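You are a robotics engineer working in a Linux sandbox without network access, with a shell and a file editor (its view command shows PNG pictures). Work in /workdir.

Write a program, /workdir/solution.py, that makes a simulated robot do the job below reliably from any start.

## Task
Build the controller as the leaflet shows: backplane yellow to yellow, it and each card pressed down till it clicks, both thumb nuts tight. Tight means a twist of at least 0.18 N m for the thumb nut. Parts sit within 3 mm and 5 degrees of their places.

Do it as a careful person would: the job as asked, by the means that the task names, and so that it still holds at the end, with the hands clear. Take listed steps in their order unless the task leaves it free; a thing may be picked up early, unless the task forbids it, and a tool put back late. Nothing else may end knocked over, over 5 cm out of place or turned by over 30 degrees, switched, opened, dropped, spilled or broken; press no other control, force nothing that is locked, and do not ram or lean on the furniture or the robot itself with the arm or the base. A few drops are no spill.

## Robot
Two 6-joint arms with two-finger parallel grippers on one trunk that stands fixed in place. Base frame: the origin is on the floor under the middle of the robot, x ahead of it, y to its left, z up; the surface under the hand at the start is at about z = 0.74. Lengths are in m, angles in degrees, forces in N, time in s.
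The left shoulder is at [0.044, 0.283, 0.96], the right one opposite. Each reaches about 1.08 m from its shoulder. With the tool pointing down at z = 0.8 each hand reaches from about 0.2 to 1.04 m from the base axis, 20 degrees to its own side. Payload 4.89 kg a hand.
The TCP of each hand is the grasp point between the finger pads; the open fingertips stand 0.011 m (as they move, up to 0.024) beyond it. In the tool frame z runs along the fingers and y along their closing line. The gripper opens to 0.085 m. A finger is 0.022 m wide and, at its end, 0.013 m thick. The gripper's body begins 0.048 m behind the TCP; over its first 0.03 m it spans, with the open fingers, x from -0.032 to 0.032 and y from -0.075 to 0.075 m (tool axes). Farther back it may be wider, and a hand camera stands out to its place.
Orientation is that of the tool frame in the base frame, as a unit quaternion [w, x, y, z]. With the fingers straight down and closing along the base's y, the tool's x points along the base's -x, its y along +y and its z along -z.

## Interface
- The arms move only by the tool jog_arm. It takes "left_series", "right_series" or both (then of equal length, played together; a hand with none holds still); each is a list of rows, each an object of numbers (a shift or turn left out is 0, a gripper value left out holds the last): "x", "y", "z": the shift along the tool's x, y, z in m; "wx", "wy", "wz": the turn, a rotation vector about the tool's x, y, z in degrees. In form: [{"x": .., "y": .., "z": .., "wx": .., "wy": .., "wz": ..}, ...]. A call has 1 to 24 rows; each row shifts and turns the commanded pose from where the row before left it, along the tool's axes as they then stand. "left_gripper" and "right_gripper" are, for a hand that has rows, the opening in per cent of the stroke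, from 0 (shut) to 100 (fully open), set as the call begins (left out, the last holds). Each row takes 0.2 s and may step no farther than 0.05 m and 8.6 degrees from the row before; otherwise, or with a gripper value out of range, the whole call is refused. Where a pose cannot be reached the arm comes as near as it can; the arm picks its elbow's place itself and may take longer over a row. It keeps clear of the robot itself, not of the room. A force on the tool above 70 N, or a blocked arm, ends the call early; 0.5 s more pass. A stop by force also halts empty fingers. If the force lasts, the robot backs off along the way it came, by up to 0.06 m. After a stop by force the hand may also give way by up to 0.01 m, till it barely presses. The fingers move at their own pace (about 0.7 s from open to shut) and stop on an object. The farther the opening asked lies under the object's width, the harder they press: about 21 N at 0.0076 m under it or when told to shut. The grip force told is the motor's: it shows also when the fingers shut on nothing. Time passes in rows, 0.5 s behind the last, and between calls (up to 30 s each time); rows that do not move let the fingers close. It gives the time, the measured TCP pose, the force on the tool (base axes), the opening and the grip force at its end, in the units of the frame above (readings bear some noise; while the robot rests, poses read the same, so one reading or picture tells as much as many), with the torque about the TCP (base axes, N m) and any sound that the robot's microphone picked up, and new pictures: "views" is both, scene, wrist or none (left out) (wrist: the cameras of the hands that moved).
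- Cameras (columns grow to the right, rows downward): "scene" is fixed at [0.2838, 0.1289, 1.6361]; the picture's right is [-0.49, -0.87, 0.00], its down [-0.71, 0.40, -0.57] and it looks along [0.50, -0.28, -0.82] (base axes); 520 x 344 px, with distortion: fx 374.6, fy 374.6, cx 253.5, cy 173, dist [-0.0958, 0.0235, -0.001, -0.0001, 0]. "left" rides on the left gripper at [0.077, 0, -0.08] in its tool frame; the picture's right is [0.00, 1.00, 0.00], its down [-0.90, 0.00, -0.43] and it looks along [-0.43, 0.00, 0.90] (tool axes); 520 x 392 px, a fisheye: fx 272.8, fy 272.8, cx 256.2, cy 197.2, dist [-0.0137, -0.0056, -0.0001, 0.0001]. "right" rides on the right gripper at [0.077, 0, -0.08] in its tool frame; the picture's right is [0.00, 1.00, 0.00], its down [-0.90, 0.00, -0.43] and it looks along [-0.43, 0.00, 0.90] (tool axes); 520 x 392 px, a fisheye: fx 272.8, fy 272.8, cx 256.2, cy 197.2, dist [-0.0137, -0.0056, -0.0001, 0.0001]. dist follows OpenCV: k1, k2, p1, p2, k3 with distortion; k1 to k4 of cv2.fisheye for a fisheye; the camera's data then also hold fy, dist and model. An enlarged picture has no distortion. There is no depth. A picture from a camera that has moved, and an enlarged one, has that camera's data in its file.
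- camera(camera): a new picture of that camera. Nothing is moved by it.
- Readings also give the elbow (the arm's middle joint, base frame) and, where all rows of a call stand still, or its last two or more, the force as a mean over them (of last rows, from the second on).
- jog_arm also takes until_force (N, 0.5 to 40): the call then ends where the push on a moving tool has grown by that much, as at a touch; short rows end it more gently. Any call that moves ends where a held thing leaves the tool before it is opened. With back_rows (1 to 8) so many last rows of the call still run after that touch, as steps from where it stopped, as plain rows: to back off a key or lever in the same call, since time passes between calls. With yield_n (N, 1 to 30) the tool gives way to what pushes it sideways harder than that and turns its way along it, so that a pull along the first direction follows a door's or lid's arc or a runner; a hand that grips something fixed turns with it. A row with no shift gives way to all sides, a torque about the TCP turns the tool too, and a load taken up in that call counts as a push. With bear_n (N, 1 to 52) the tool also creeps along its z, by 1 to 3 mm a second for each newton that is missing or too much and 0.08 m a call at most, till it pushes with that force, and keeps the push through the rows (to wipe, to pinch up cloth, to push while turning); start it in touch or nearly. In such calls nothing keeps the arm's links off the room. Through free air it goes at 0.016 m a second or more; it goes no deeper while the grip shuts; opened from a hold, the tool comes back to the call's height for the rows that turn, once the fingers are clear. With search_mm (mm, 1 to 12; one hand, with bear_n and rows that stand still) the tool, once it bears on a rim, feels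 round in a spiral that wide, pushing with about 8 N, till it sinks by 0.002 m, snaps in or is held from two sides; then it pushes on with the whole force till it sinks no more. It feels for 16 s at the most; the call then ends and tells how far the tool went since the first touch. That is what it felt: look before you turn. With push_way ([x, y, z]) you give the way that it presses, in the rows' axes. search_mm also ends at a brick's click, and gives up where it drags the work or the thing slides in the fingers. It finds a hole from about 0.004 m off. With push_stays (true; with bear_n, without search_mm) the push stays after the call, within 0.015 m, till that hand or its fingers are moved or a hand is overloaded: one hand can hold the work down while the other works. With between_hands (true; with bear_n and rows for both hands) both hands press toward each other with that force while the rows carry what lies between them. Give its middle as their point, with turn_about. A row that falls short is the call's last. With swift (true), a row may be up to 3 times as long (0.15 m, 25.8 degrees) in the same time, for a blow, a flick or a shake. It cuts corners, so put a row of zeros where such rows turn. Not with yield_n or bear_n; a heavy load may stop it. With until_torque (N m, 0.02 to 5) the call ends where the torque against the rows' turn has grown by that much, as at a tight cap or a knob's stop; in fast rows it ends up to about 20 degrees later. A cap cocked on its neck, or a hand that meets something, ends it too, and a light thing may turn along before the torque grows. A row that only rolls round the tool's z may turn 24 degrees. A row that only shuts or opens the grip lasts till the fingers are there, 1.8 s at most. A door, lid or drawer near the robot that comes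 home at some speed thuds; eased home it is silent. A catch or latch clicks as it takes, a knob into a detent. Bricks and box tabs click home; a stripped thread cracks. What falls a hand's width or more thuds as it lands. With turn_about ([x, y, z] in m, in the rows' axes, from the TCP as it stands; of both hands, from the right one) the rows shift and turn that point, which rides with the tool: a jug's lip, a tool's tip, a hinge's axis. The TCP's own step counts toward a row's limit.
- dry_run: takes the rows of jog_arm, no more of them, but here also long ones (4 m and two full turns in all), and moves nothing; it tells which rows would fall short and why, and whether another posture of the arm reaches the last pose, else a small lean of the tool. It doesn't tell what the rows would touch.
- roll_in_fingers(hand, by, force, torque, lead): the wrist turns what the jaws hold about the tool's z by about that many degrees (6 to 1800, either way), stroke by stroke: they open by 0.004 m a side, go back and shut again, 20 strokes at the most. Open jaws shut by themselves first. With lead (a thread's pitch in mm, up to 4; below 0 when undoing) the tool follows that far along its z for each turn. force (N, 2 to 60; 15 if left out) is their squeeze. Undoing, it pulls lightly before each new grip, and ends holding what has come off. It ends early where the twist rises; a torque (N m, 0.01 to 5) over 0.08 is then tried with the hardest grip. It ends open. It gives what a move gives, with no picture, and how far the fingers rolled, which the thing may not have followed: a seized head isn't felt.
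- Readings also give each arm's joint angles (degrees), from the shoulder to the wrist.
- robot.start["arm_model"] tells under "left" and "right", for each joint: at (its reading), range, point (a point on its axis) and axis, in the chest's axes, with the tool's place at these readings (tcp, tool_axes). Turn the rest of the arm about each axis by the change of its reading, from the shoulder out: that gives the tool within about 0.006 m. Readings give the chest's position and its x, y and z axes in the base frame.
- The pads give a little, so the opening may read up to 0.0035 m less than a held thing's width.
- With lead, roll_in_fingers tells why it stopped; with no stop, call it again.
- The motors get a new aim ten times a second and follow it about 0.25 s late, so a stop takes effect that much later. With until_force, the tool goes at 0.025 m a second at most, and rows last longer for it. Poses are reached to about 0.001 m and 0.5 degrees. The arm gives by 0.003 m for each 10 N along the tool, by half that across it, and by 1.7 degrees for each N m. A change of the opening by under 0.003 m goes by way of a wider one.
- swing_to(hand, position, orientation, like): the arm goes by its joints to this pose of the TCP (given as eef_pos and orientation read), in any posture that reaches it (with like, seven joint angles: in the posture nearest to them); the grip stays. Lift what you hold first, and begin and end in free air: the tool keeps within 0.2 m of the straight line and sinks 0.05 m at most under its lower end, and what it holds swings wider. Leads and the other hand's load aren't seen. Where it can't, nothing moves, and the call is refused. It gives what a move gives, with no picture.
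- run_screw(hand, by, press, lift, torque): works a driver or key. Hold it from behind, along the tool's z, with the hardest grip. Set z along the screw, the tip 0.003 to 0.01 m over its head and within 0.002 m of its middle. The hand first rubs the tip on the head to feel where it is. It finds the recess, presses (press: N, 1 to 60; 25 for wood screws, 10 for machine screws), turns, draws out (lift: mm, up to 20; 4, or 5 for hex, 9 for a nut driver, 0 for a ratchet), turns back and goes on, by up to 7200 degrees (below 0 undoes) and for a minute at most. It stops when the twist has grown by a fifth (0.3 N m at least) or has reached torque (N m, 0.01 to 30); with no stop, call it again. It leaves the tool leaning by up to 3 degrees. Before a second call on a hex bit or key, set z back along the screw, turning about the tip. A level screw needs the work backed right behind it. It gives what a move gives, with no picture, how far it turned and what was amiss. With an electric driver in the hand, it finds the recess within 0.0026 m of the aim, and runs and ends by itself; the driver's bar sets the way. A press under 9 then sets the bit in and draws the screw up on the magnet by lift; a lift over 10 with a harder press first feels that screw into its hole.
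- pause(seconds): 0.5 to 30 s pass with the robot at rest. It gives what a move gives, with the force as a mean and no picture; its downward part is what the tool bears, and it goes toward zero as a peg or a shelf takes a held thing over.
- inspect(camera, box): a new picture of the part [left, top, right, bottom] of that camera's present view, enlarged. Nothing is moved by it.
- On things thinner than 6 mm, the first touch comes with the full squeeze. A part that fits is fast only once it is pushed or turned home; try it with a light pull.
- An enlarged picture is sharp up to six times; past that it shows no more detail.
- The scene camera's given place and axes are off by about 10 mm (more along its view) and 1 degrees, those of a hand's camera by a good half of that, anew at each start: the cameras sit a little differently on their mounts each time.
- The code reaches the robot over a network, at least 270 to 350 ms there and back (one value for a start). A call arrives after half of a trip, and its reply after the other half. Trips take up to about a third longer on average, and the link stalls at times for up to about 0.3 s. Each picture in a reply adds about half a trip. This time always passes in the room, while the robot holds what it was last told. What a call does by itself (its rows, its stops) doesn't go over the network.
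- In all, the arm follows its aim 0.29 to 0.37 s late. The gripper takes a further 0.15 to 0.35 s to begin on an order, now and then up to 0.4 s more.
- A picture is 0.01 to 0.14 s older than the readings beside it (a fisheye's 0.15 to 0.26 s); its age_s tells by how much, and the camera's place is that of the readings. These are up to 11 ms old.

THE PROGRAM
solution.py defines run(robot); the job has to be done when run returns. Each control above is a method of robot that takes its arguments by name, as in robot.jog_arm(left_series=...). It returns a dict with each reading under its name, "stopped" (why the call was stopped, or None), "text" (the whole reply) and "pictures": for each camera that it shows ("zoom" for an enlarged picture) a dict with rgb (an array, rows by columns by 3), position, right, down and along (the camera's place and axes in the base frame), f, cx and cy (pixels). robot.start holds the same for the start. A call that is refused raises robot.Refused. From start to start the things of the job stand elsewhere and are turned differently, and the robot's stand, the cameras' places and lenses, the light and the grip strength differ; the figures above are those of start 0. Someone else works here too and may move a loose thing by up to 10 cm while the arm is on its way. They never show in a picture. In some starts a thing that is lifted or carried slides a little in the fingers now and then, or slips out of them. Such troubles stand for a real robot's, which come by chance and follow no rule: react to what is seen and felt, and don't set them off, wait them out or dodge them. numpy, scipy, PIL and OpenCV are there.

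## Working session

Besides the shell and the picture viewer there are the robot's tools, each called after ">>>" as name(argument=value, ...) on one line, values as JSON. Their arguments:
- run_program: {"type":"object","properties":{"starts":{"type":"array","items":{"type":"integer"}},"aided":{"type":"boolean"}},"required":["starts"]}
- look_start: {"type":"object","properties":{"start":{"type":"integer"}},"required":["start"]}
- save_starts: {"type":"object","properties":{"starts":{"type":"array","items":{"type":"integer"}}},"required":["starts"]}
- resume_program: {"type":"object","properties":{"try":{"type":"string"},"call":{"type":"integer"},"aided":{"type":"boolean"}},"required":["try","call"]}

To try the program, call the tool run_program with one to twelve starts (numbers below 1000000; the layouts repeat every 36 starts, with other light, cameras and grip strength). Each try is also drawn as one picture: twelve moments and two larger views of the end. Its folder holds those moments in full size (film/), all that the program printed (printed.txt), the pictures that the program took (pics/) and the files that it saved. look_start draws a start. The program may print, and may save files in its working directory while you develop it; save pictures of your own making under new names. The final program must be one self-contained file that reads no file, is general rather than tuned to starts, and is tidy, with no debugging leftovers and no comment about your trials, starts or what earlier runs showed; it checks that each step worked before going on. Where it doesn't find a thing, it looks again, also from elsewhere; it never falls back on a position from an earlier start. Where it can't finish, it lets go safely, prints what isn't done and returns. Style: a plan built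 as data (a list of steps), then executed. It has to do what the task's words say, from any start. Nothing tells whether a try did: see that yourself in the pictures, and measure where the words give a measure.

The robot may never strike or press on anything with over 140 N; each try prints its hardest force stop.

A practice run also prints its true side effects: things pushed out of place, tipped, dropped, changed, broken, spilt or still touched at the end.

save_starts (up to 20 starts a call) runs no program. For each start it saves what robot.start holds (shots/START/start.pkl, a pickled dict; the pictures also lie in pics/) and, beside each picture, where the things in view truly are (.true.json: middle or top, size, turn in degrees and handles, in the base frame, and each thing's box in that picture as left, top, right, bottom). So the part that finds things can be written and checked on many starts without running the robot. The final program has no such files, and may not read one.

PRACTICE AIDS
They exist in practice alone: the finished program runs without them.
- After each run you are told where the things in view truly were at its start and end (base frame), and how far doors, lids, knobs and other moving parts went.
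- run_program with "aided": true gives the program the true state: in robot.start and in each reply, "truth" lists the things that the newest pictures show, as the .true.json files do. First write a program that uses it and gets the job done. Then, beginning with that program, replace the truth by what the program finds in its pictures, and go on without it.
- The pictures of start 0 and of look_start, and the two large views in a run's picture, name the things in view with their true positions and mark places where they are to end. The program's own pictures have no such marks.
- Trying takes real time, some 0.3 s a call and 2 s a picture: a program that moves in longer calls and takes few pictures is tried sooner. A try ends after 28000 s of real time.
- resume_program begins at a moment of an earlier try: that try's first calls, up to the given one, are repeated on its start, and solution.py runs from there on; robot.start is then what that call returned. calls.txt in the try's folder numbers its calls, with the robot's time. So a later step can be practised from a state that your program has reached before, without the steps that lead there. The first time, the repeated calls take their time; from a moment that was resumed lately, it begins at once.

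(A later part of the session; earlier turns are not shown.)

>>> run_program(starts=[0], aided=true)

```text
start 0: the program ran to its end; ended at 6 s after 12 calls; force stops 0; side effects: none; picture: runs/005_start0/film.png
truly, at the start (base frame, m): card cage middle [0.712, -0.15, 0.799], turned 119.0 degrees; fan cassette middle [0.86, -0.405, 0.792], turned -90.0 degrees; air filter middle [0.86, -0.355, 0.792], turned -90.0 degrees; retaining bar middle [0.885, -0.136, 0.745], turned 103.0 degrees; backplane middle [0.705, -0.486, 0.746], turned -53.0 degrees; red plug-in card middle [0.74, 0.129, 0.788], turned -90.0 degrees; blue plug-in card middle [0.74, 0.234, 0.788], turned -90.0 degrees; white plug-in card middle [0.74, 0.064, 0.788], turned -90.0 degrees; green plug-in card middle [0.74, 0.2, 0.788], turned -90.0 degrees; green plug-in card middle [0.74, 0.098, 0.788], turned -90.0 degrees; yellow plug-in card middle [0.74, 0.164, 0.788], turned -90.0 degrees; thumb nut middle [0.907, 0.066, 0.747], turned 131.0 degrees; thumb nut middle [0.994, 0.095, 0.747], turned -70.0 degrees
truly, at the end (base frame, m): card cage middle [0.712, -0.15, 0.799], turned 119.0 degrees; fan cassette middle [0.86, -0.405, 0.792], turned -90.0 degrees; air filter middle [0.86, -0.355, 0.792], turned -90.0 degrees; retaining bar middle [0.885, -0.136, 0.745], turned 103.0 degrees; backplane middle [0.705, -0.486, 0.746], turned -53.0 degrees; red plug-in card middle [0.74, 0.129, 0.788], turned -90.0 degrees; blue plug-in card middle [0.74, 0.234, 0.788], turned -90.0 degrees; white plug-in card middle [0.74, 0.064, 0.788], turned -90.0 degrees; green plug-in card middle [0.74, 0.2, 0.788], turned -90.0 degrees; green plug-in card middle [0.74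, 0.098, 0.788], turned -90.0 degrees; yellow plug-in card middle [0.74, 0.164, 0.788], turned -90.0 degrees; thumb nut middle [0.907, 0.066, 0.747], turned 131.0 degrees; thumb nut middle [0.994, 0.095, 0.747], turned -70.0 degrees
 it has an f, cx and cy of its own', 'truth', 'pictures']
{'position': array([ 0.5825, -0.3122,  1.1271]), 'right': array([ 7.0e-04,  1.0e+00, -1.3e-03]), 'down': array([ 9.028e-01, -2.000e-04,  4.300e-01]), 'along': array([ 0.43  , -0.0014, -0.9028]), 'f': 485.4, 'cx': -7.0, 'cy': 317.6, 'age_s': 0.252, 'rgb': (520, 520, 3)} 1.78 times; it has an f, cx and cy of its own ['stopped', 'text', '1.78 times; it has an f, cx and cy of its own', 'truth', 'pictures']
{'position': array([ 0.5825, -0.3122,  1.1271]), 'right': array([ 8.0e-04,  1.0e+00, -1.3e-03]), 'down': array([ 9.028e-01, -2.000e-04,  4.300e-01]), 'along': array([ 0.43  , -0.0014, -0.9028]), 'f': 900.2, 'cx': 674.2, 'cy': 433.2, 'age_s': 0.23, 'rgb': (520, 520, 3)} 3.30 times; it has an f, cx and cy of its own ['stopped', 'text', '3.30 times; it has an f, cx and cy of its own', 'truth', 'pictures']
{'position': array([0.5218, 0.2232, 1.1799]), 'right': array([-4.0e-04,  1.0e+00, -1.2e-03]), 'down': array([9.025e-01, 9.000e-04, 4.307e-01]), 'along': array([ 4.307e-01, -9.000e-04, -9.025e-01]), 'f': 878.8, 'cx': 408.2, 'cy': 196.3, 'age_s': 0.162, 'rgb': (520, 520, 3)} 3.22 times; it has an f, cx and cy of its own ['stopped', 'text', '3.22 times; it has an f, cx and cy of its own', 'truth', 'pictures']
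{'position': array([ 0.5825, -0.3122,  1.1271]), 'right': array([ 8.0e-04,  1.0e+00, -1.3e-03]), 'down': array([ 9.028e-01, -2.000e-04,  4.300e-01]), 'along': array([ 0.43  , -0.0014, -0.9028]), 'f': 1168.9, 'cx': 478.3, 'cy': 9.4, 'age_s': 0.231, 'rgb': (520, 520, 3)} 4.28 times; it has an f, cx and cy of its own ['stopped', 'text', '4.28 times; it has an f, cx and cy of its own', 'truth', 'pictures']
{'position': array([ 0.5825, -0.3122,  1.1271]), 'right': array([ 8.0e-04,  1.0e+00, -1.2e-03]), 'down': array([ 9.028e-01, -2.000e-04,  4.300e-01]), 'along': array([ 0.43  , -0.0014, -0.9028]), 'f': 583.8, 'cx': -29.8, 'cy': 77.0, 'age_s': 0.255, 'rgb': (520, 520, 3)} 2.14 times; it has an f, cx and cy of its own ['stopped', 'text', '2.14 times; it has an f, cx and cy of its own', 'truth', 'pictures']
{'position': array([ 0.5825, -0.3122,  1.1271]), 'right': array([ 8.0e-04,  1.0e+00, -1.2e-03]), 'down': array([ 9.028e-01, -2.000e-04,  4.300e-01]), 'along': array([ 0.43  , -0.0014, -0.9028]), 'f': 893.4, 'cx': 341.1, 'cy': -308.1, 'age_s': 0.235, 'rgb': (520, 520, 3)} 3.27 times; it has an f, cx and cy of its own ['stopped', 'text', '3.27 times; it has an f, cx and cy of its own', 'truth', 'pictures']
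```

```bash
cd /workdir; ls -R runs/005_start0; cat runs/005_start0/printed.txt | cut -c1-3000 | head -8; cat runs/005_start0/calls.txt
```

```text
runs/005_start0:
calls.txt
film
film.png
pics
printed.txt
solution.py

runs/005_start0/film:
00_0s.png
01_0s.png
02_0s.png
03_5s.png
04_5s.png
05_5s.png
06_5s.png
07_5s.png
08_5s.png
09_6s.png
10_6s.png
11_6s.png

runs/005_start0/pics:
000_left.json
000_left.png
000_right.json
000_right.png
000_scene.json
000_scene.png
001_zoom.json
001_zoom.png
002_zoom.json
002_zoom.png
003_zoom.json
003_zoom.png
004_zoom.json
004_zoom.png
005_zoom.json
005_zoom.png
006_zoom.json
006_zoom.png
007_zoom.json
007_zoom.png
008_zoom.json
008_zoom.png
009_zoom.json
009_zoom.png
010_zoom.json
010_zoom.png
012_zoom.json
012_zoom.png
013_zoom.json
013_zoom.png
/workdir/runs/005_start0 ['.link', 'solution.py', 'printed.txt', 'pics'] True
['stopped', 'text', 'time', 'left_eef_pos', 'left_orientation', 'left_ft_force', 'left_wrist_torque', 'left_width', 'left_finger_force', 'left_joint angles', 'left_elbow', 'right_eef_pos', 'right_orientation', 'right_ft_force', 'right_wrist_torque', 'right_width', 'right_finger_force', 'right_joint angles', 'right_elbow', 'chest position', 'chest axes', 'truth', 'pictures', 'arm_model']
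{'left': {'at': [6.5, 9.05, 0.0, 86.43, 95.54, 89.97, 6.52], 'range': [[-170.0, 170.0], [-95.0, 112.0], [0.0, 0.0], [2.0, 164.0], [-66.0, 273.0], [-170.0, 170.0], [-175.0, 175.0]], 'point': [[0.06, 0.42, 0.0], [0.0444, 0.2829, 0.0], [0.0444, 0.2829, 0.0], [0.1256, 0.4055, 0.4197], [0.5133, 0.3613, 0.3822], [0.499, 0.2351, 0.3822], [0.5984, 0.2238, 0.2823]], 'axis': [[0.0, 0.0, -1.0], [0.1132, 0.9936, 0.0], [0.0, 0.0, 0.0], [0.1132, 0.9936, 0.0], [-0.1132, -0.9936, 0.0], [0.9936, -0.1132, 0.001], [-0.0009, 0.0006, 1.0]], 'slides': [False, False, False, False, False, False, False], 'tcp': [0.5986, 0.2237, 0.1403], 'tool_axes': [[-1.0, -0.0003, -0.0009], [-0.0003, 1.0, -0.0006], [0.0009, -0.0006, -1.0]]}, 'right': {'at': [-2.41, 15.02, 0.0, 86.95, 101.97, 90.0, -2.41], 'range': [[-170.0, 170.0], [-95.0, 112.0], [0.0, 0.0], [2.0, 164.0], [-66.0, 273.0], [-170.0, 170.0], [-175.0, 175.0]], 'point': [[0.06, -0.42, 0.0], [0.0658, -0.2821, 0.0], [0.0658, -0.2821, 0.0], [0.1703, -0.4176, 0.4105], [0.5535, -0.4337, 0.3292], [0.5588, -0.3068, 0.3292], [0.6587, -0.311, 0.2292]], 'axis': [[0.0, 0.0, 1.0], [0.042, 0.9991, 0.0], [0.0, 0.0, 0.0], [0.042, 0.9991, 0.0], [-0.042, -0.9991, 0.0], [-0.9991, 0.042, -0.0001], [0.0001, 0.0, -1.0]], 'slides': [False, False, False, False, False, False, False], 'tcp': [0.6587, -0.311, 0.0872], 'tool_axes': [[-1.0, 0.0, -0.0001], [0.0, 1.0, 0.0], [0.0001, 0.0, -1.0]]}}
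['Refused', '_answer', '_n', 'start']
{'position': array([0.2838, 0.1289, 1.6361]), 'right': array([-0.4912, -0.8711,  0.    ]), 'down': array([-0.7135,  0.4024, -0.5735]), 'along': array([ 0.4996, -0.2817, -0.8192]), 'f': 841.5, 'cx': 302.8, 'cy': 398.2, 'age_s': 0.016, 'rgb': (347, 520, 3)} 2.25 times; it has an f, cx and cy of its own ['stopped', 'text', '2.25 times; it has an f, cx and cy of its own', 'truth', 'pictures']
{'position': array([0.2838, 0.1289, 1.6361]), 'right': array([-0.4912, -0.8711,  0.    ]), 'down': array([-0.7135,  0.4024, -0.5735]), 'along': array([ 0.4996, -0.2817, -0.8192]), 'f': 1583.0, 'cx': 467.9, 'cy': 570.9, 'age_s': 0.044, 'rgb': (347, 520, 3)} 4.23 times; it has an f, cx and cy of its own ['stopped', 'text', '4.23 times; it has an f, cx and cy of its own', 'truth', 'pictures']
{'position': array([0.2838, 0.1289, 1.6361]), 'right': array([-0.4912, -0.8711,  0.    ]), 'down': array([-0.7135,  0.4024, -0.5735]), 'along': array([ 0.4996, -0.2817, -0.8192]), 'f': 1574.4, 'cx': 210.5, 'cy': 675.7, 'age_s': 0.041, 'rgb': (347, 520, 3)} 4.20 times; it has an f, cx and cy of its own ['stopped', 'text', '4.20 times; it has an f, cx and cy of its own', 'truth', 'pictures']
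{'position': array([0.2838, 0.1289, 1.6361]), 'right': array([-0.4912, -0.8711,  0.    ]), 'down': array([-0.7135,  0.4024, -0.5735]), 'along': array([ 0.4996, -0.2817, -0.8192]), 'f': 1603.8, 'cx': 361.6, 'cy': 445.0, 'age_s': 0.022, 'rgb': (347, 520, 3)} 4.28 times; it has an f, cx and cy of its own ['stopped', 'text', '4.28 times; it has an f, cx and cy of its own', 'truth', 'pictures']
1 0.5 s inspect
2 1.1 s inspect
3 1.6 s inspect
4 2.1 s inspect
5 2.6 s inspect
6 3.1 s inspect
7 3.6 s inspect
8 4.2 s inspect
9 4.7 s inspect
10 5.2 s inspect
11 5.7 s inspect
12 6.1 s inspect
```

View /workdir/runs/005_start0/film.png

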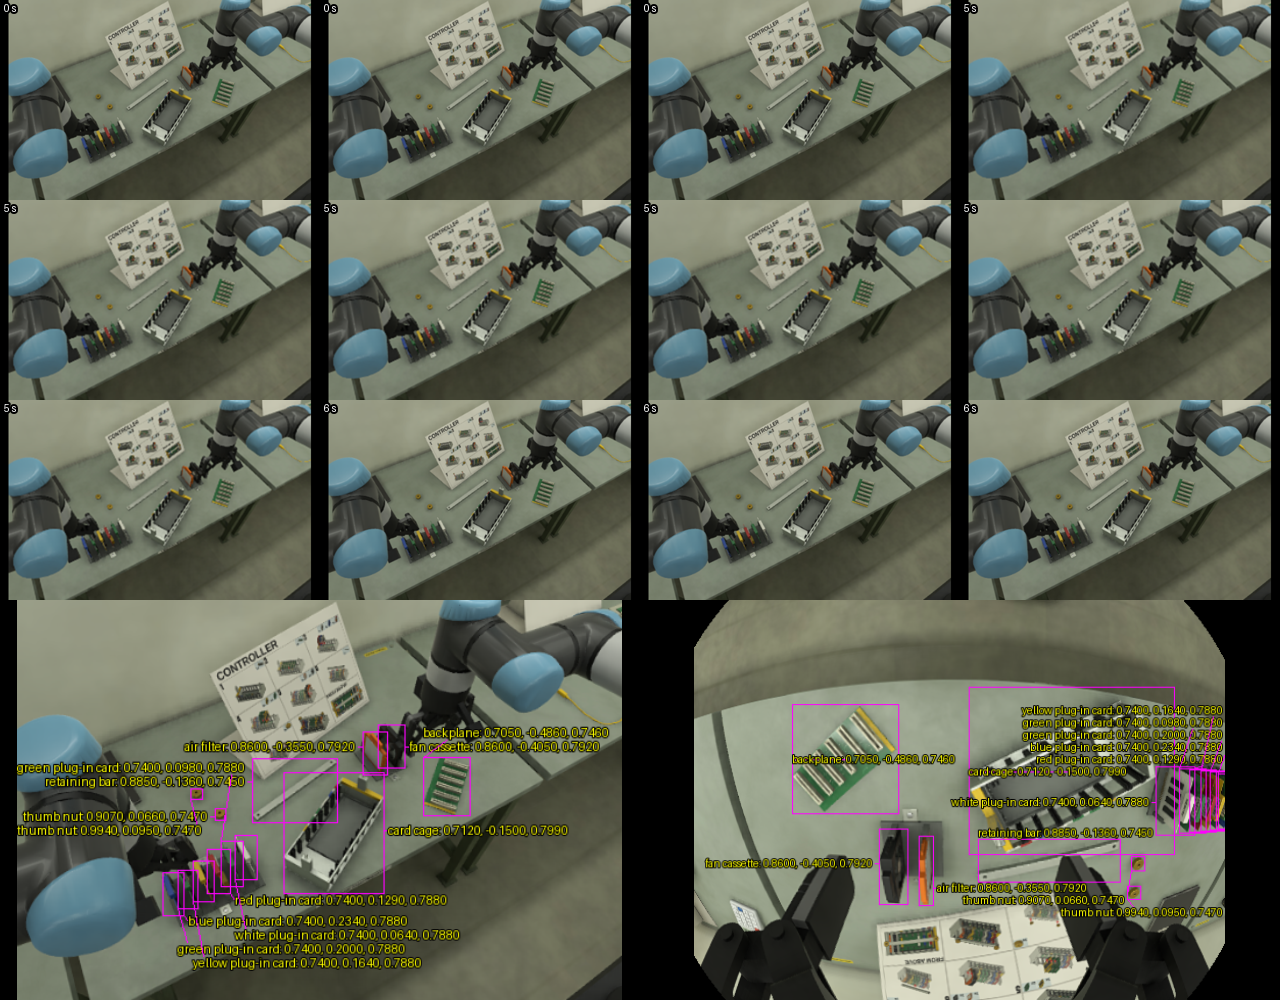

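```bash
cd /workdir; cat > tools/mont.py <<'E'
import sys,cv2,numpy as np
def mont(files,out,cols=3,scale=1.0):
    ims=[cv2.imread(f) if isinstance(f,str) else f for f in files]
    if scale!=1: ims=[cv2.resize(i,None,fx=scale,fy=scale,interpolation=cv2.INTER_AREA if scale<1 else cv2.INTER_CUBIC) for i in ims]
    h=max(i.shape[0] for i in ims); w=max(i.shape[1] for i in ims)
    rows=(len(ims)+cols-1)//cols
    M=np.zeros((rows*h,cols*w,3),np.uint8)
    for k,i in enumerate(ims):
        M[k//cols*h:k//cols*h+i.shape[0],k%cols*w:k%cols*w+i.shape[1]]=i
    cv2.imwrite(out,M)
if __name__=='__main__':
    mont(sys.argv[4:],sys.argv[1],int(sys.argv[2]),float(sys.argv[3]))
E
mkdir -p v; P=runs/005_start0/pics; python3 tools/mont.py v/a.png 2 1.4 $P/002_zoom.png $P/003_zoom.png $P/004_zoom.png $P/005_zoom.png;  python3 tools/mont.py v/b.png 3 1 $P/007_zoom.png $P/008_zoom.png $P/009_zoom.png $P/010_zoom.png $P/012_zoom.png $P/013_zoom.png
```

```text
(no output)
```

View /workdir/v/a.png

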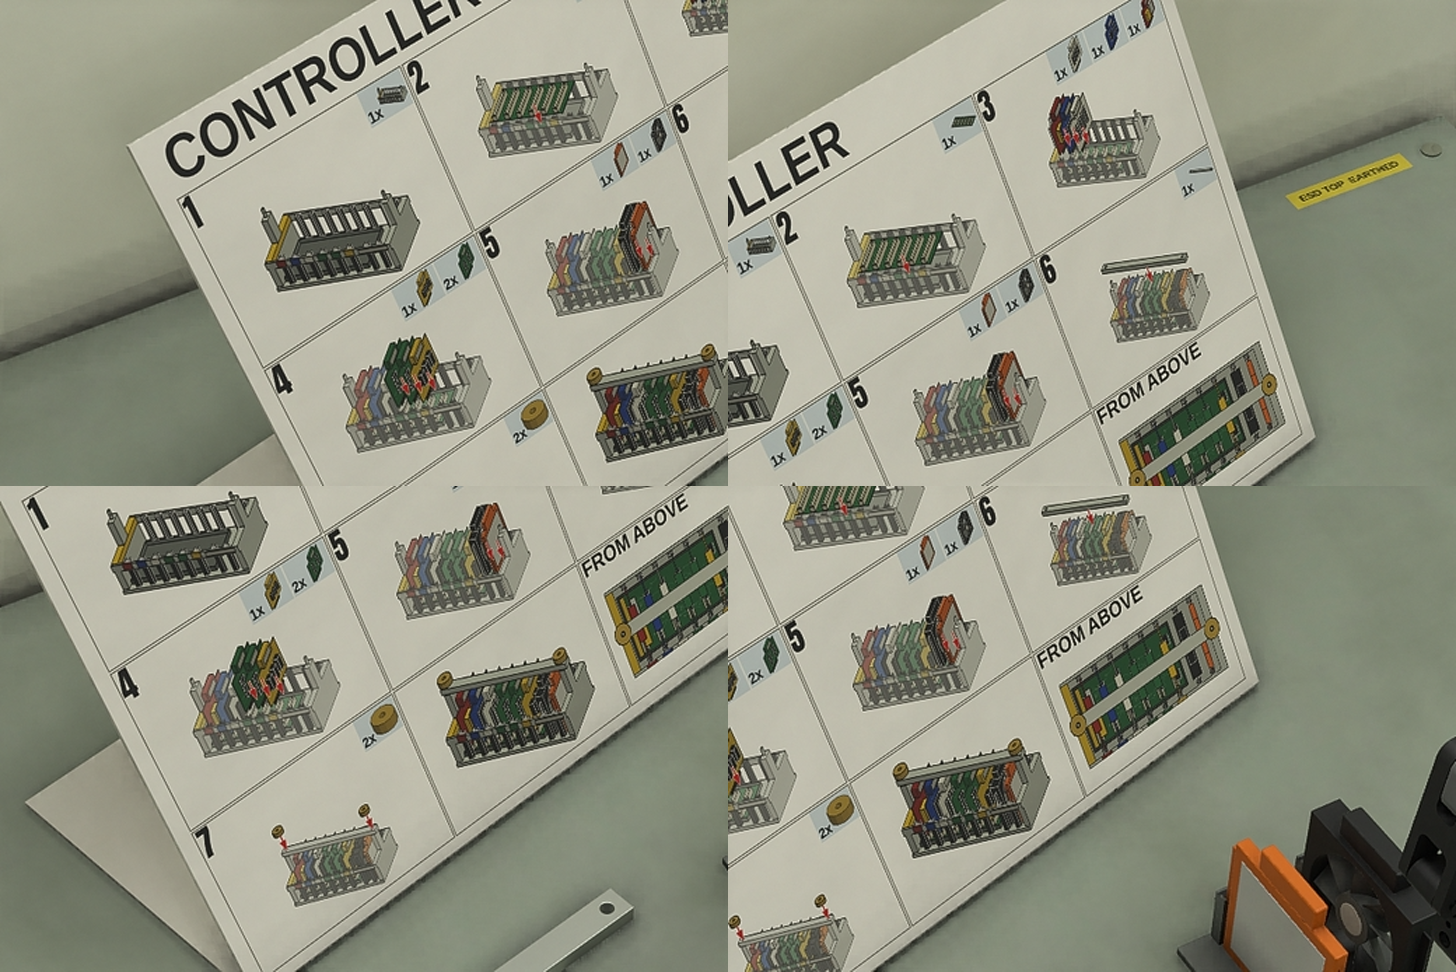

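View /workdir/v/b.png

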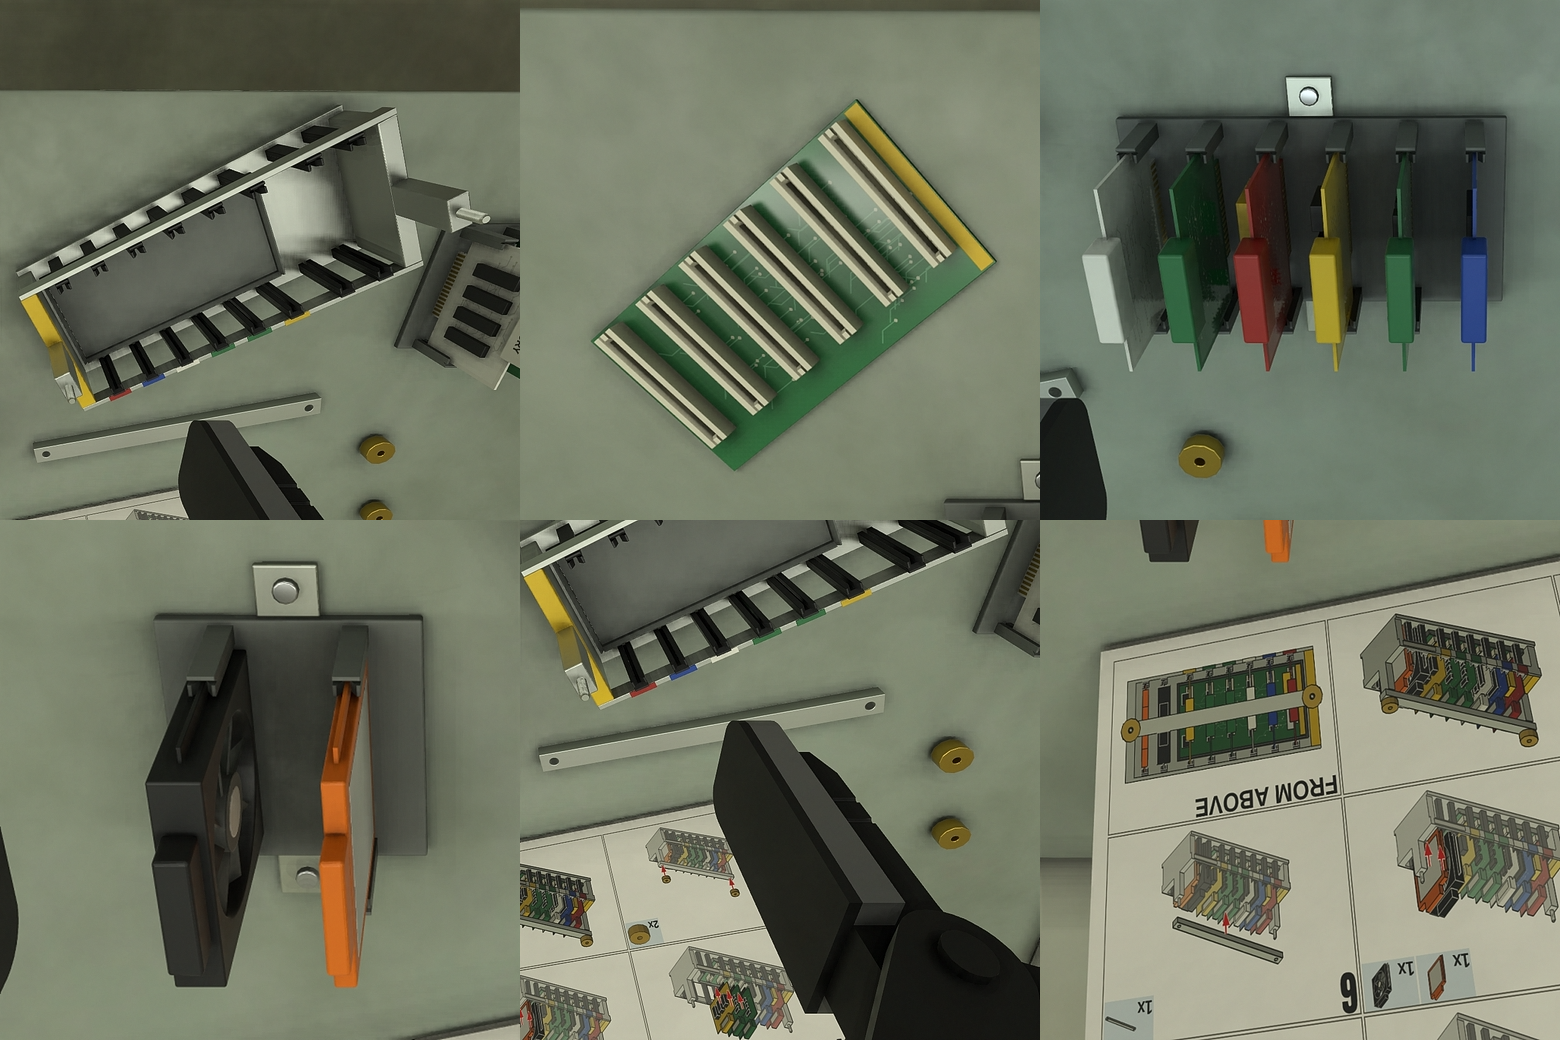

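```bash
cd /workdir; mkdir -p dev; cat > dev/lib0.py <<'E'
import numpy as np, pickle, os
from scipy.spatial.transform import Rotation as Rot
def q2R(q): return Rot.from_quat([q[1],q[2],q[3],q[0]]).as_matrix()
def Rz(d): return Rot.from_euler('z',d,degrees=True).as_matrix()
def Ry(d): return Rot.from_euler('y',d,degrees=True).as_matrix()
def Rx(d): return Rot.from_euler('x',d,degrees=True).as_matrix()
DOWN=np.diag([-1.,1,-1])
def down(yaw): return Rz(yaw)@DOWN
CAMP=np.array([0.077,0,-0.08])
s_,c_=0.43,0.9028
CAMR=np.array([[0,1,0],[-c_,0,-s_],[-s_,0,c_]]).T
CAMR=Rot.from_matrix(CAMR).as_matrix()
LOG=[]
def save():
    pickle.dump(LOG,open('log.pkl','wb'))
class Arm:
    def __init__(s,robot,side):
        s.r=robot;s.side=side;s.last=robot.start
        s.p=np.array(robot.start[side+'_eef_pos']);s.R=q2R(robot.start[side+'_orientation'])
    def rows(s,p,R,step=0.045,ang=8.0,n=None):
        d=np.asarray(p)-s.p; w=Rot.from_matrix(s.R.T@R).as_rotvec(degrees=True)
        n=n or max(1,int(np.ceil(max(np.linalg.norm(d)/step,np.linalg.norm(w)/ang))))
        out=[];Rc=s.R.copy();dR=Rot.from_rotvec(w/n,degrees=True).as_matrix()
        for i in range(n):
            t=Rc.T@d/n
            out.append(dict(x=float(t[0]),y=float(t[1]),z=float(t[2]),wx=float(w[0]/n),wy=float(w[1]/n),wz=float(w[2]/n)))
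            Rc=Rc@dR
        return out
    def jog(s,rows,grip=None,**kw):
        a={s.side+'_series':rows}
        if grip is not None:a[s.side+'_gripper']=float(grip)
        r=s.r.jog_arm(**a,**kw);s.last=r
        return r
    def go(s,p=None,R=None,step=0.045,ang=8.0,grip=None,still=0,**kw):
        p=s.p if p is None else np.asarray(p,float);R=s.R if R is None else R
        rows=s.rows(p,R,step,ang)+[dict(x=0)]*still
        while rows:
            r=s.jog(rows[:24],grip,**kw);rows=rows[24:]
            if r['stopped']:
                print('stopped',r['stopped']);s.sync();break
        else:
            s.p=p.copy();s.R=R.copy()
        LOG.append(dict(kind='go',side=s.side,p=s.p.copy(),R=s.R.copy(),r={k:v for k,v in r.items() if k!='pictures'}))
        return r
    def sync(s):
        s.p=s.pos();s.R=q2R(s.last[s.side+'_orientation'])
    def pos(s): return np.array(s.last[s.side+'_eef_pos'])
    def get(s,k): return s.last[s.side+'_'+k]
    def look(s,target,dist,yaw,pitch=0):
        """camera axis through the target; pitch 0 = camera looks straight down"""
        R=down(yaw)@Ry(25.47-pitch)
        ax=R@CAMR[:,2]
        return s.go(np.asarray(target)-ax*dist-R@CAMP,R,still=1)
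    def shot(s,box=None,cam=None,tag=''):
        cam=cam or s.side
        r=s.r.camera(camera=cam) if box is None else s.r.inspect(camera=cam,box=[int(b) for b in box])
        pic=r['pictures']['zoom' if box is not None else cam]
        LOG.append(dict(kind='pic',side=s.side,cam=cam,box=box,tag=tag,p=s.p.copy(),R=s.R.copy(),pic=pic,truth=r.get('truth'),r={k:v for k,v in s.last.items() if k!='pictures'}))
        return pic
def thing(robot,name):
    return [t for t in robot.start['truth']['things'] if t['name']==name] if isinstance(robot.start['truth'],dict) else [t for t in robot.start['truth'] if t['name']==name]
E
cat > solution.py <<'E'
import sys; sys.path.insert(0,'/workdir/dev')
from lib0 import *
def run(robot):
    print(str(robot.start['truth'])[:600])
    R=Arm(robot,'right');L=Arm(robot,'left')
    L.go([0.5,0.5,1.1])
    cage=np.array([0.712,-0.15,0.78])
    for yaw,pitch,d in [(29,0,0.33),(29,25,0.33),(-61,25,0.36),(119,25,0.36),(-151,25,0.33),(29,45,0.33)]:
        r=R.look(cage,d,yaw,pitch)
        print(yaw,pitch,'cmd',R.p.round(4),r['text'])
        R.shot([140,80,372,312],tag='cage')
        for b in ([140,140,260,260],[255,140,375,260]) if yaw in(29,-151) else ([196,85,316,205],[196,190,316,310]):
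            R.shot(b,tag='cage')
    R.look(cage,0.36,0,25)
    bp=np.array([0.705,-0.486,0.746])
    for yaw,pitch,d in [(37,0,0.28),(37,35,0.28),(-53,35,0.28)]:
        r=R.look(bp,d,yaw,pitch)
        R.shot([166,107,346,287],tag='bp')
    save()
E
```

```text
(no output)
```

>>> run_program(starts=[0], aided=true)

```text
start 0: the program ran to its end; ended at 42 s after 32 calls; force stops 0; side effects: none; picture: runs/006_start0/film.png
truly, at the start (base frame, m): card cage middle [0.712, -0.15, 0.799], turned 119.0 degrees; fan cassette middle [0.86, -0.405, 0.792], turned -90.0 degrees; air filter middle [0.86, -0.355, 0.792], turned -90.0 degrees; retaining bar middle [0.885, -0.136, 0.745], turned 103.0 degrees; backplane middle [0.705, -0.486, 0.746], turned -53.0 degrees; red plug-in card middle [0.74, 0.129, 0.788], turned -90.0 degrees; blue plug-in card middle [0.74, 0.234, 0.788], turned -90.0 degrees; white plug-in card middle [0.74, 0.064, 0.788], turned -90.0 degrees; green plug-in card middle [0.74, 0.2, 0.788], turned -90.0 degrees; green plug-in card middle [0.74, 0.098, 0.788], turned -90.0 degrees; yellow plug-in card middle [0.74, 0.164, 0.788], turned -90.0 degrees; thumb nut middle [0.907, 0.066, 0.747], turned 131.0 degrees; thumb nut middle [0.994, 0.095, 0.747], turned -70.0 degrees
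truly, at the end (base frame, m): card cage middle [0.712, -0.15, 0.799], turned 119.0 degrees; fan cassette middle [0.86, -0.405, 0.792], turned -90.0 degrees; air filter middle [0.86, -0.355, 0.792], turned -90.0 degrees; retaining bar middle [0.885, -0.136, 0.745], turned 103.0 degrees; backplane middle [0.705, -0.486, 0.746], turned -53.0 degrees; red plug-in card middle [0.74, 0.129, 0.788], turned -90.0 degrees; blue plug-in card middle [0.74, 0.234, 0.788], turned -90.0 degrees; white plug-in card middle [0.74, 0.064, 0.788], turned -90.0 degrees; green plug-in card middle [0.74, 0.2, 0.788], turned -90.0 degrees; green plug-in card middle [0.74, 0.098, 0.788], turned -90.0 degrees; yellow plug-in card middle [0.74, 0.164, 0.788], turned -90.0 degrees; thumb nut middle [0.907, 0.066, 0.747], turned 131.0 degrees; thumb nut middle [0.994, 0.095, 0.747], turned -70.0 degrees
t_joint angles: [-27.6, -8.6, 0.0, 104.5, 95.8, 89.9, -27.6]
left_elbow: [0.008, 0.3871, 1.3806]
right_eef_pos: [0.7478, -0.215, 1.0266]
right_orientation: [0.0, 0.862, -0.508, 0.006]
right_ft_force: [0.5, 1.2, 0.5]
right_wrist_torque: [0.01, -0.01, 0.01]
right_width: 0.0852
right_finger_force: 0.1
right_joint angles: [5.9, 30.5, 0.0, 68.1, 99.0, 90.4, -113.2]
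right_elbow: [0.2746, -0.3895, 1.3273]
right joints allow a turn about the tool's z of: [280.0, -60.0]
chest position: [0.0006, 0.0007, 0.9609]
chest axes: [[1.0, 0.0, 0.0], [0.0, 1.0, 0.0], [0.0, 0.0, 1.0]]
-151 25 cmd [ 0.7672 -0.1194  0.9985] time: 25.1
left_eef_pos: [0.5003, 0.4984, 1.0983]
left_orientation: [0.0, 0.0, 1.0, 0.001]
left_ft_force: [0.5, 0.7, 0.1]
left_wrist_torque: [-0.02, 0.04, 0.0]
left_width: 0.0854
left_finger_force: 0.2
left_joint angles: [-27.6, -8.6, 0.0, 104.5, 95.8, 89.9, -27.6]
left_elbow: [0.008, 0.3871, 1.3806]
right_eef_pos: [0.7628, -0.1403, 1.0056]
right_orientation: [0.002, 0.998, 0.061, 0.003]
right_ft_force: [-0.1, 0.4, -0.2]
right_wrist_torque: [-0.01, -0.02, -0.03]
right_width: 0.0852
right_finger_force: 0.1
right_joint angles: [11.5, 36.7, 0.0, 61.2, 98.3, 90.2, -175.6]
right_elbow: [0.3103, -0.3624, 1.2999]
right hand out of reach, approached as far as the arm can: row 10 (row 10: joint 6 at its end (1 is at the shoulder); short by 0.006 m and 7.0 degrees)
right joints allow a turn about the tool's z of: [350.0, 0.0]
chest position: [0.0006, 0.0007, 0.9609]
chest axes: [[1.0, 0.0, 0.0], [0.0, 1.0, 0.0], [0.0, 0.0, 1.0]]
29 45 cmd [ 0.5948 -0.215   0.9637] time: 27.8
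left_eef_pos: [0.5003, 0.4984, 1.0983]
left_orientation: [0.0, 0.0, 1.0, 0.001]
left_ft_force: [0.3, 0.0, 0.2]
left_wrist_torque: [0.02, 0.0, 0.0]
left_width: 0.0854
left_finger_force: 0.1
left_joint angles: [-27.6, -8.6, 0.0, 104.5, 95.8, 89.9, -27.6]
left_elbow: [0.008, 0.3871, 1.3806]
right_eef_pos: [0.761, -0.1395, 1.0054]
right_orientation: [0.001, 0.998, 0.061, 0.003]
right_ft_force: [0.5, 0.0, 0.2]
right_wrist_torque: [0.0, 0.02, 0.02]
right_width: 0.0852
right_finger_force: 0.0
right_joint angles: [11.6, 36.6, 0.0, 61.4, 98.4, 90.2, -175.5]
right_elbow: [0.3103, -0.3624, 1.2999]
right hand out of reach, approached as far as the arm can: row 1 (row 1: joint 6 at its end (1 is at the shoulder); short by 0.008 m and 8.0 degrees)
right joints allow a turn about the tool's z of: [350.0, 0.0]
chest position: [0.0006, 0.0007, 0.9609]
chest axes: [[1.0, 0.0, 0.0], [0.0, 1.0, 0.0], [0.0, 0.0, 1.0]]
```

```bash
cd /workdir; grep -v -E "^left|chest|elbow|finger_force|width" runs/006_start0/printed.txt | cut -c1-250; cat > tools/logpics.py <<'E'
import sys,pickle,cv2
sys.path.insert(0,'/workdir/tools')
from mont import mont
L=pickle.load(open(sys.argv[1]+'/log.pkl','rb'))
P=[l for l in L if l['kind']=='pic']
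idx=[int(a) for a in sys.argv[5:]] or range(len(P))
ims=[]
for i in idx:
    im=P[i]['pic']['rgb'][:,:,::-1].copy(); cv2.putText(im,str(i)+' '+P[i]['tag'],(4,16),0,0.5,(0,255,255),1); ims.append(im)
mont(ims,sys.argv[2],int(sys.argv[3]),float(sys.argv[4]))
print(len(P))
E
python3 tools/logpics.py runs/006_start0 v/a.png 3 1 0 1 2 3 4 5 6 7 8
```

```text
[{'name': 'card cage', 'centre': [0.712, -0.15, 0.799], 'size': [0.26, 0.116, 0.118], 'yaw': 119.0, 'tilt': 0, 'foot_top_z': [0.74, 0.858]}, {'name': 'fan cassette', 'centre': [0.86, -0.405, 0.792], 'size': [0.018, 0.1, 0.094], 'yaw': -90.0, 'tilt': 
29 0 cmd [ 0.7427 -0.133   1.0047] time: 4.6
right_eef_pos: [0.7419, -0.1324, 1.0054]
right_orientation: [-0.21, -0.245, 0.945, -0.054]
right_ft_force: [0.4, 0.3, 0.2]
right_wrist_torque: [0.01, -0.02, 0.01]
right_joint angles: [14.5, 57.0, 0.0, 22.1, 54.6, 96.3, -13.3]
right joints allow a turn about the tool's z of: [180.0, -160.0]
29 25 cmd [ 0.6568 -0.1806  0.9985] time: 8.2
right_eef_pos: [0.6568, -0.1808, 0.9982]
right_orientation: [-0.004, -0.249, 0.968, -0.003]
right_ft_force: [0.3, -0.1, -0.3]
right_wrist_torque: [0.03, -0.01, 0.0]
right_joint angles: [10.0, 21.5, 0.0, 85.6, 106.7, 90.4, -18.8]
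right joints allow a turn about the tool's z of: [190.0, -150.0]
-61 25 cmd [ 0.6753 -0.0837  1.0256] time: 13.3
right_eef_pos: [0.6746, -0.0842, 1.0258]
right_orientation: [-0.001, 0.507, 0.862, 0.003]
right_ft_force: [-0.2, 0.0, 0.4]
right_wrist_torque: [0.01, 0.0, 0.01]
right_joint angles: [17.6, 28.2, 0.0, 71.6, 100.0, 89.7, 78.4]
right joints allow a turn about the tool's z of: [90.0, -250.0]
119 25 cmd [ 0.7487 -0.2163  1.0256] time: 20.6
right_eef_pos: [0.7478, -0.215, 1.0266]
right_orientation: [0.0, 0.862, -0.508, 0.006]
right_ft_force: [0.5, 1.2, 0.5]
right_wrist_torque: [0.01, -0.01, 0.01]
right_joint angles: [5.9, 30.5, 0.0, 68.1, 99.0, 90.4, -113.2]
right joints allow a turn about the tool's z of: [280.0, -60.0]
-151 25 cmd [ 0.7672 -0.1194  0.9985] time: 25.1
right_eef_pos: [0.7628, -0.1403, 1.0056]
right_orientation: [0.002, 0.998, 0.061, 0.003]
right_ft_force: [-0.1, 0.4, -0.2]
right_wrist_torque: [-0.01, -0.02, -0.03]
right_joint angles: [11.5, 36.7, 0.0, 61.2, 98.3, 90.2, -175.6]
right hand out of reach, approached as far as the arm can: row 10 (row 10: joint 6 at its end (1 is at the shoulder); short by 0.006 m and 7.0 degrees)
right joints allow a turn about the tool's z of: [350.0, 0.0]
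29 45 cmd [ 0.5948 -0.215   0.9637] time: 27.8
right_eef_pos: [0.761, -0.1395, 1.0054]
right_orientation: [0.001, 0.998, 0.061, 0.003]
right_ft_force: [0.5, 0.0, 0.2]
right_wrist_torque: [0.0, 0.02, 0.02]
right_joint angles: [11.6, 36.6, 0.0, 61.4, 98.4, 90.2, -175.5]
right hand out of reach, approached as far as the arm can: row 1 (row 1: joint 6 at its end (1 is at the shoulder); short by 0.008 m and 8.0 degrees)
right joints allow a turn about the tool's z of: [350.0, 0.0]
21
```

View /workdir/v/a.png

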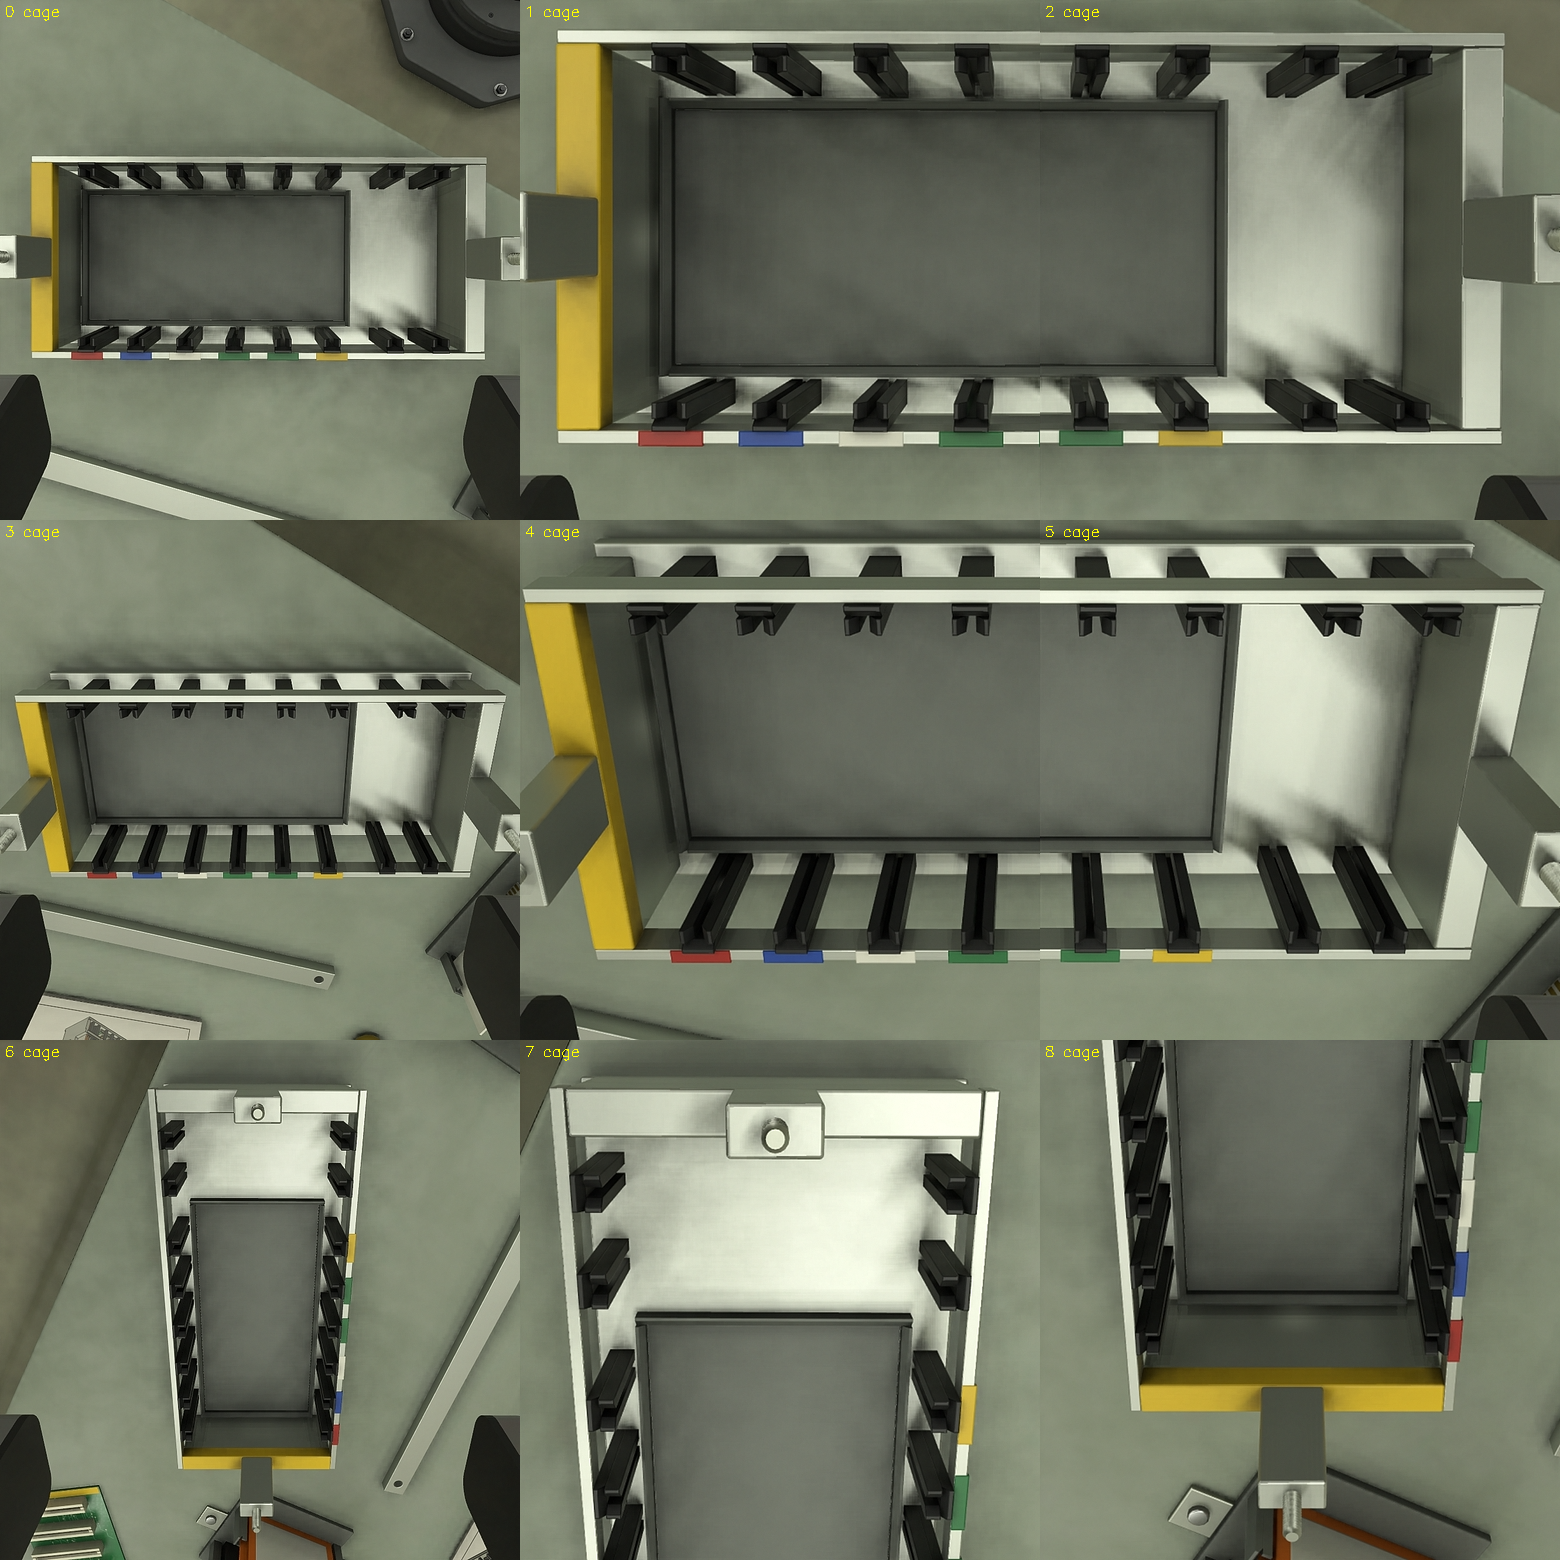

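```bash
cd /workdir; cat >> dev/lib0.py <<'E'

def split(R,ref):
    """R = swing * down(yaw), yaw unwrapped near ref"""
    z=R[:,2]; ax=np.cross([0,0,-1.],z); n=np.linalg.norm(ax)
    sw=ax/n*np.arctan2(n,-z[2]) if n>1e-9 else np.zeros(3)
    Q=Rot.from_rotvec(-sw).as_matrix()@R@DOWN
    yaw=np.degrees(np.arctan2(Q[1,0],Q[0,0]))
    return sw,(yaw-ref+180)%360-180+ref
def azim(side,p):
    b=np.array([0.06,0.42 if side=='left' else -0.42]); d=np.asarray(p[:2])-b
    return np.degrees(np.arctan2(d[1],d[0])+(1 if side=='left' else -1)*np.arcsin(0.134/np.linalg.norm(d)))
def rows(s,p,R,step=0.045,ang=8.0,n=None):
    p=np.asarray(p,float)
    s0,y0=split(s.R,azim(s.side,s.p)); s1,y1=split(R,azim(s.side,p))
    A=np.hypot(np.degrees(np.linalg.norm(s1-s0)),y1-y0)*1.05
    n=n or max(1,int(np.ceil(max(np.linalg.norm(p-s.p)/step,A/ang))))
    out=[];Rc=s.R
    for i in range(1,n+1):
        Rn=Rot.from_rotvec(s0+(s1-s0)*i/n).as_matrix()@down(y0+(y1-y0)*i/n)
        t=Rc.T@(p-s.p)/n; w=Rot.from_matrix(Rc.T@Rn).as_rotvec(degrees=True)
        out.append(dict(x=float(t[0]),y=float(t[1]),z=float(t[2]),wx=float(w[0]),wy=float(w[1]),wz=float(w[2])))
        Rc=Rn
    return out
Arm.rows=rows
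_jog=Arm.jog
def jog(s,*a,**k):
    r=_jog(s,*a,**k)
    if 'out of reach' in r['text']:
        print('REACH',[l for l in r['text'].split('\n') if 'out of reach' in l]); r['stopped']=r['stopped'] or 'reach'
    return r
Arm.jog=jog
E
cat > solution.py <<'E'
import sys; sys.path.insert(0,'/workdir/dev')
from lib0 import *
def Z(n,cx=256,cy=197): return [cx-n//2,cy-n//2,cx+n//2,cy+n//2]
def run(robot):
    R=Arm(robot,'right');L=Arm(robot,'left')
    L.go([0.5,0.5,1.1])
    bp=np.array([0.705,-0.486,0.746])
    for yaw,pitch,d in [(37,5,0.26),(37,45,0.26),(-53,50,0.26),(127,35,0.26)]:
        r=R.look(bp,d,yaw,pitch); R.shot(Z(190),tag='bp')
    fan=np.array([0.86,-0.38,0.79])
    for yaw,pitch,d in [(0,25,0.28),(90,55,0.28),(-90,55,0.28),(0,60,0.28)]:
        r=R.look(fan,d,yaw,pitch); R.shot(Z(150),tag='fan')
    R.go([0.7,-0.2,1.05],down(0))
    for t in ([0.914,-0.26,0.75],[0.856,-0.012,0.75]):
        R.look(t,0.25,0,35); R.shot(Z(90),tag='bar')
    R.look([0.907,0.066,0.747],0.25,0,50); R.shot(Z(88),tag='nut')
    R.look([1.06,-0.2,0.88],0.38,0,60); R.shot(tag='leaf');R.shot(Z(260),tag='leaf')
    R.go([0.5,-0.5,1.1],down(0))
    c=np.array([0.74,0.15,0.79])
    for yaw,pitch,d in [(0,10,0.3),(0,55,0.3),(-90,55,0.3),(60,50,0.3)]:
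        r=L.look(c,d,yaw,pitch); L.shot(Z(210),tag='cards')
    save()
E
```

```text
(no output)
```

>>> run_program(starts=[0], aided=true)

```text
start 0: the program ran to its end; ended at 79 s after 38 calls; force stops 0; side effects: none; picture: runs/007_start0/film.png
truly, at the start (base frame, m): card cage middle [0.712, -0.15, 0.799], turned 119.0 degrees; fan cassette middle [0.86, -0.405, 0.792], turned -90.0 degrees; air filter middle [0.86, -0.355, 0.792], turned -90.0 degrees; retaining bar middle [0.885, -0.136, 0.745], turned 103.0 degrees; backplane middle [0.705, -0.486, 0.746], turned -53.0 degrees; red plug-in card middle [0.74, 0.129, 0.788], turned -90.0 degrees; blue plug-in card middle [0.74, 0.234, 0.788], turned -90.0 degrees; white plug-in card middle [0.74, 0.064, 0.788], turned -90.0 degrees; green plug-in card middle [0.74, 0.2, 0.788], turned -90.0 degrees; green plug-in card middle [0.74, 0.098, 0.788], turned -90.0 degrees; yellow plug-in card middle [0.74, 0.164, 0.788], turned -90.0 degrees; thumb nut middle [0.907, 0.066, 0.747], turned 131.0 degrees; thumb nut middle [0.994, 0.095, 0.747], turned -70.0 degrees
truly, at the end (base frame, m): card cage middle [0.712, -0.15, 0.799], turned 119.0 degrees; fan cassette middle [0.86, -0.405, 0.792], turned -90.0 degrees; air filter middle [0.86, -0.355, 0.792], turned -90.0 degrees; retaining bar middle [0.885, -0.136, 0.745], turned 103.0 degrees; backplane middle [0.705, -0.486, 0.746], turned -53.0 degrees; red plug-in card middle [0.74, 0.129, 0.788], turned -90.0 degrees; blue plug-in card middle [0.74, 0.234, 0.788], turned -90.0 degrees; white plug-in card middle [0.74, 0.064, 0.788], turned -90.0 degrees; green plug-in card middle [0.74, 0.2, 0.788], turned -90.0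 degrees; green plug-in card middle [0.74, 0.098, 0.788], turned -90.0 degrees; yellow plug-in card middle [0.74, 0.164, 0.788], turned -90.0 degrees; thumb nut middle [0.907, 0.066, 0.747], turned 131.0 degrees; thumb nut middle [0.994, 0.095, 0.747], turned -70.0 degrees
```

```bash
cd /workdir; cat runs/007_start0/printed.txt; python3 tools/logpics.py runs/007_start0 v/a.png 3 1 0 1 2 4 5 7;python3 tools/logpics.py runs/007_start0 v/b.png 3 1 8 10 12 14 15 16
```

```text
17
17
```

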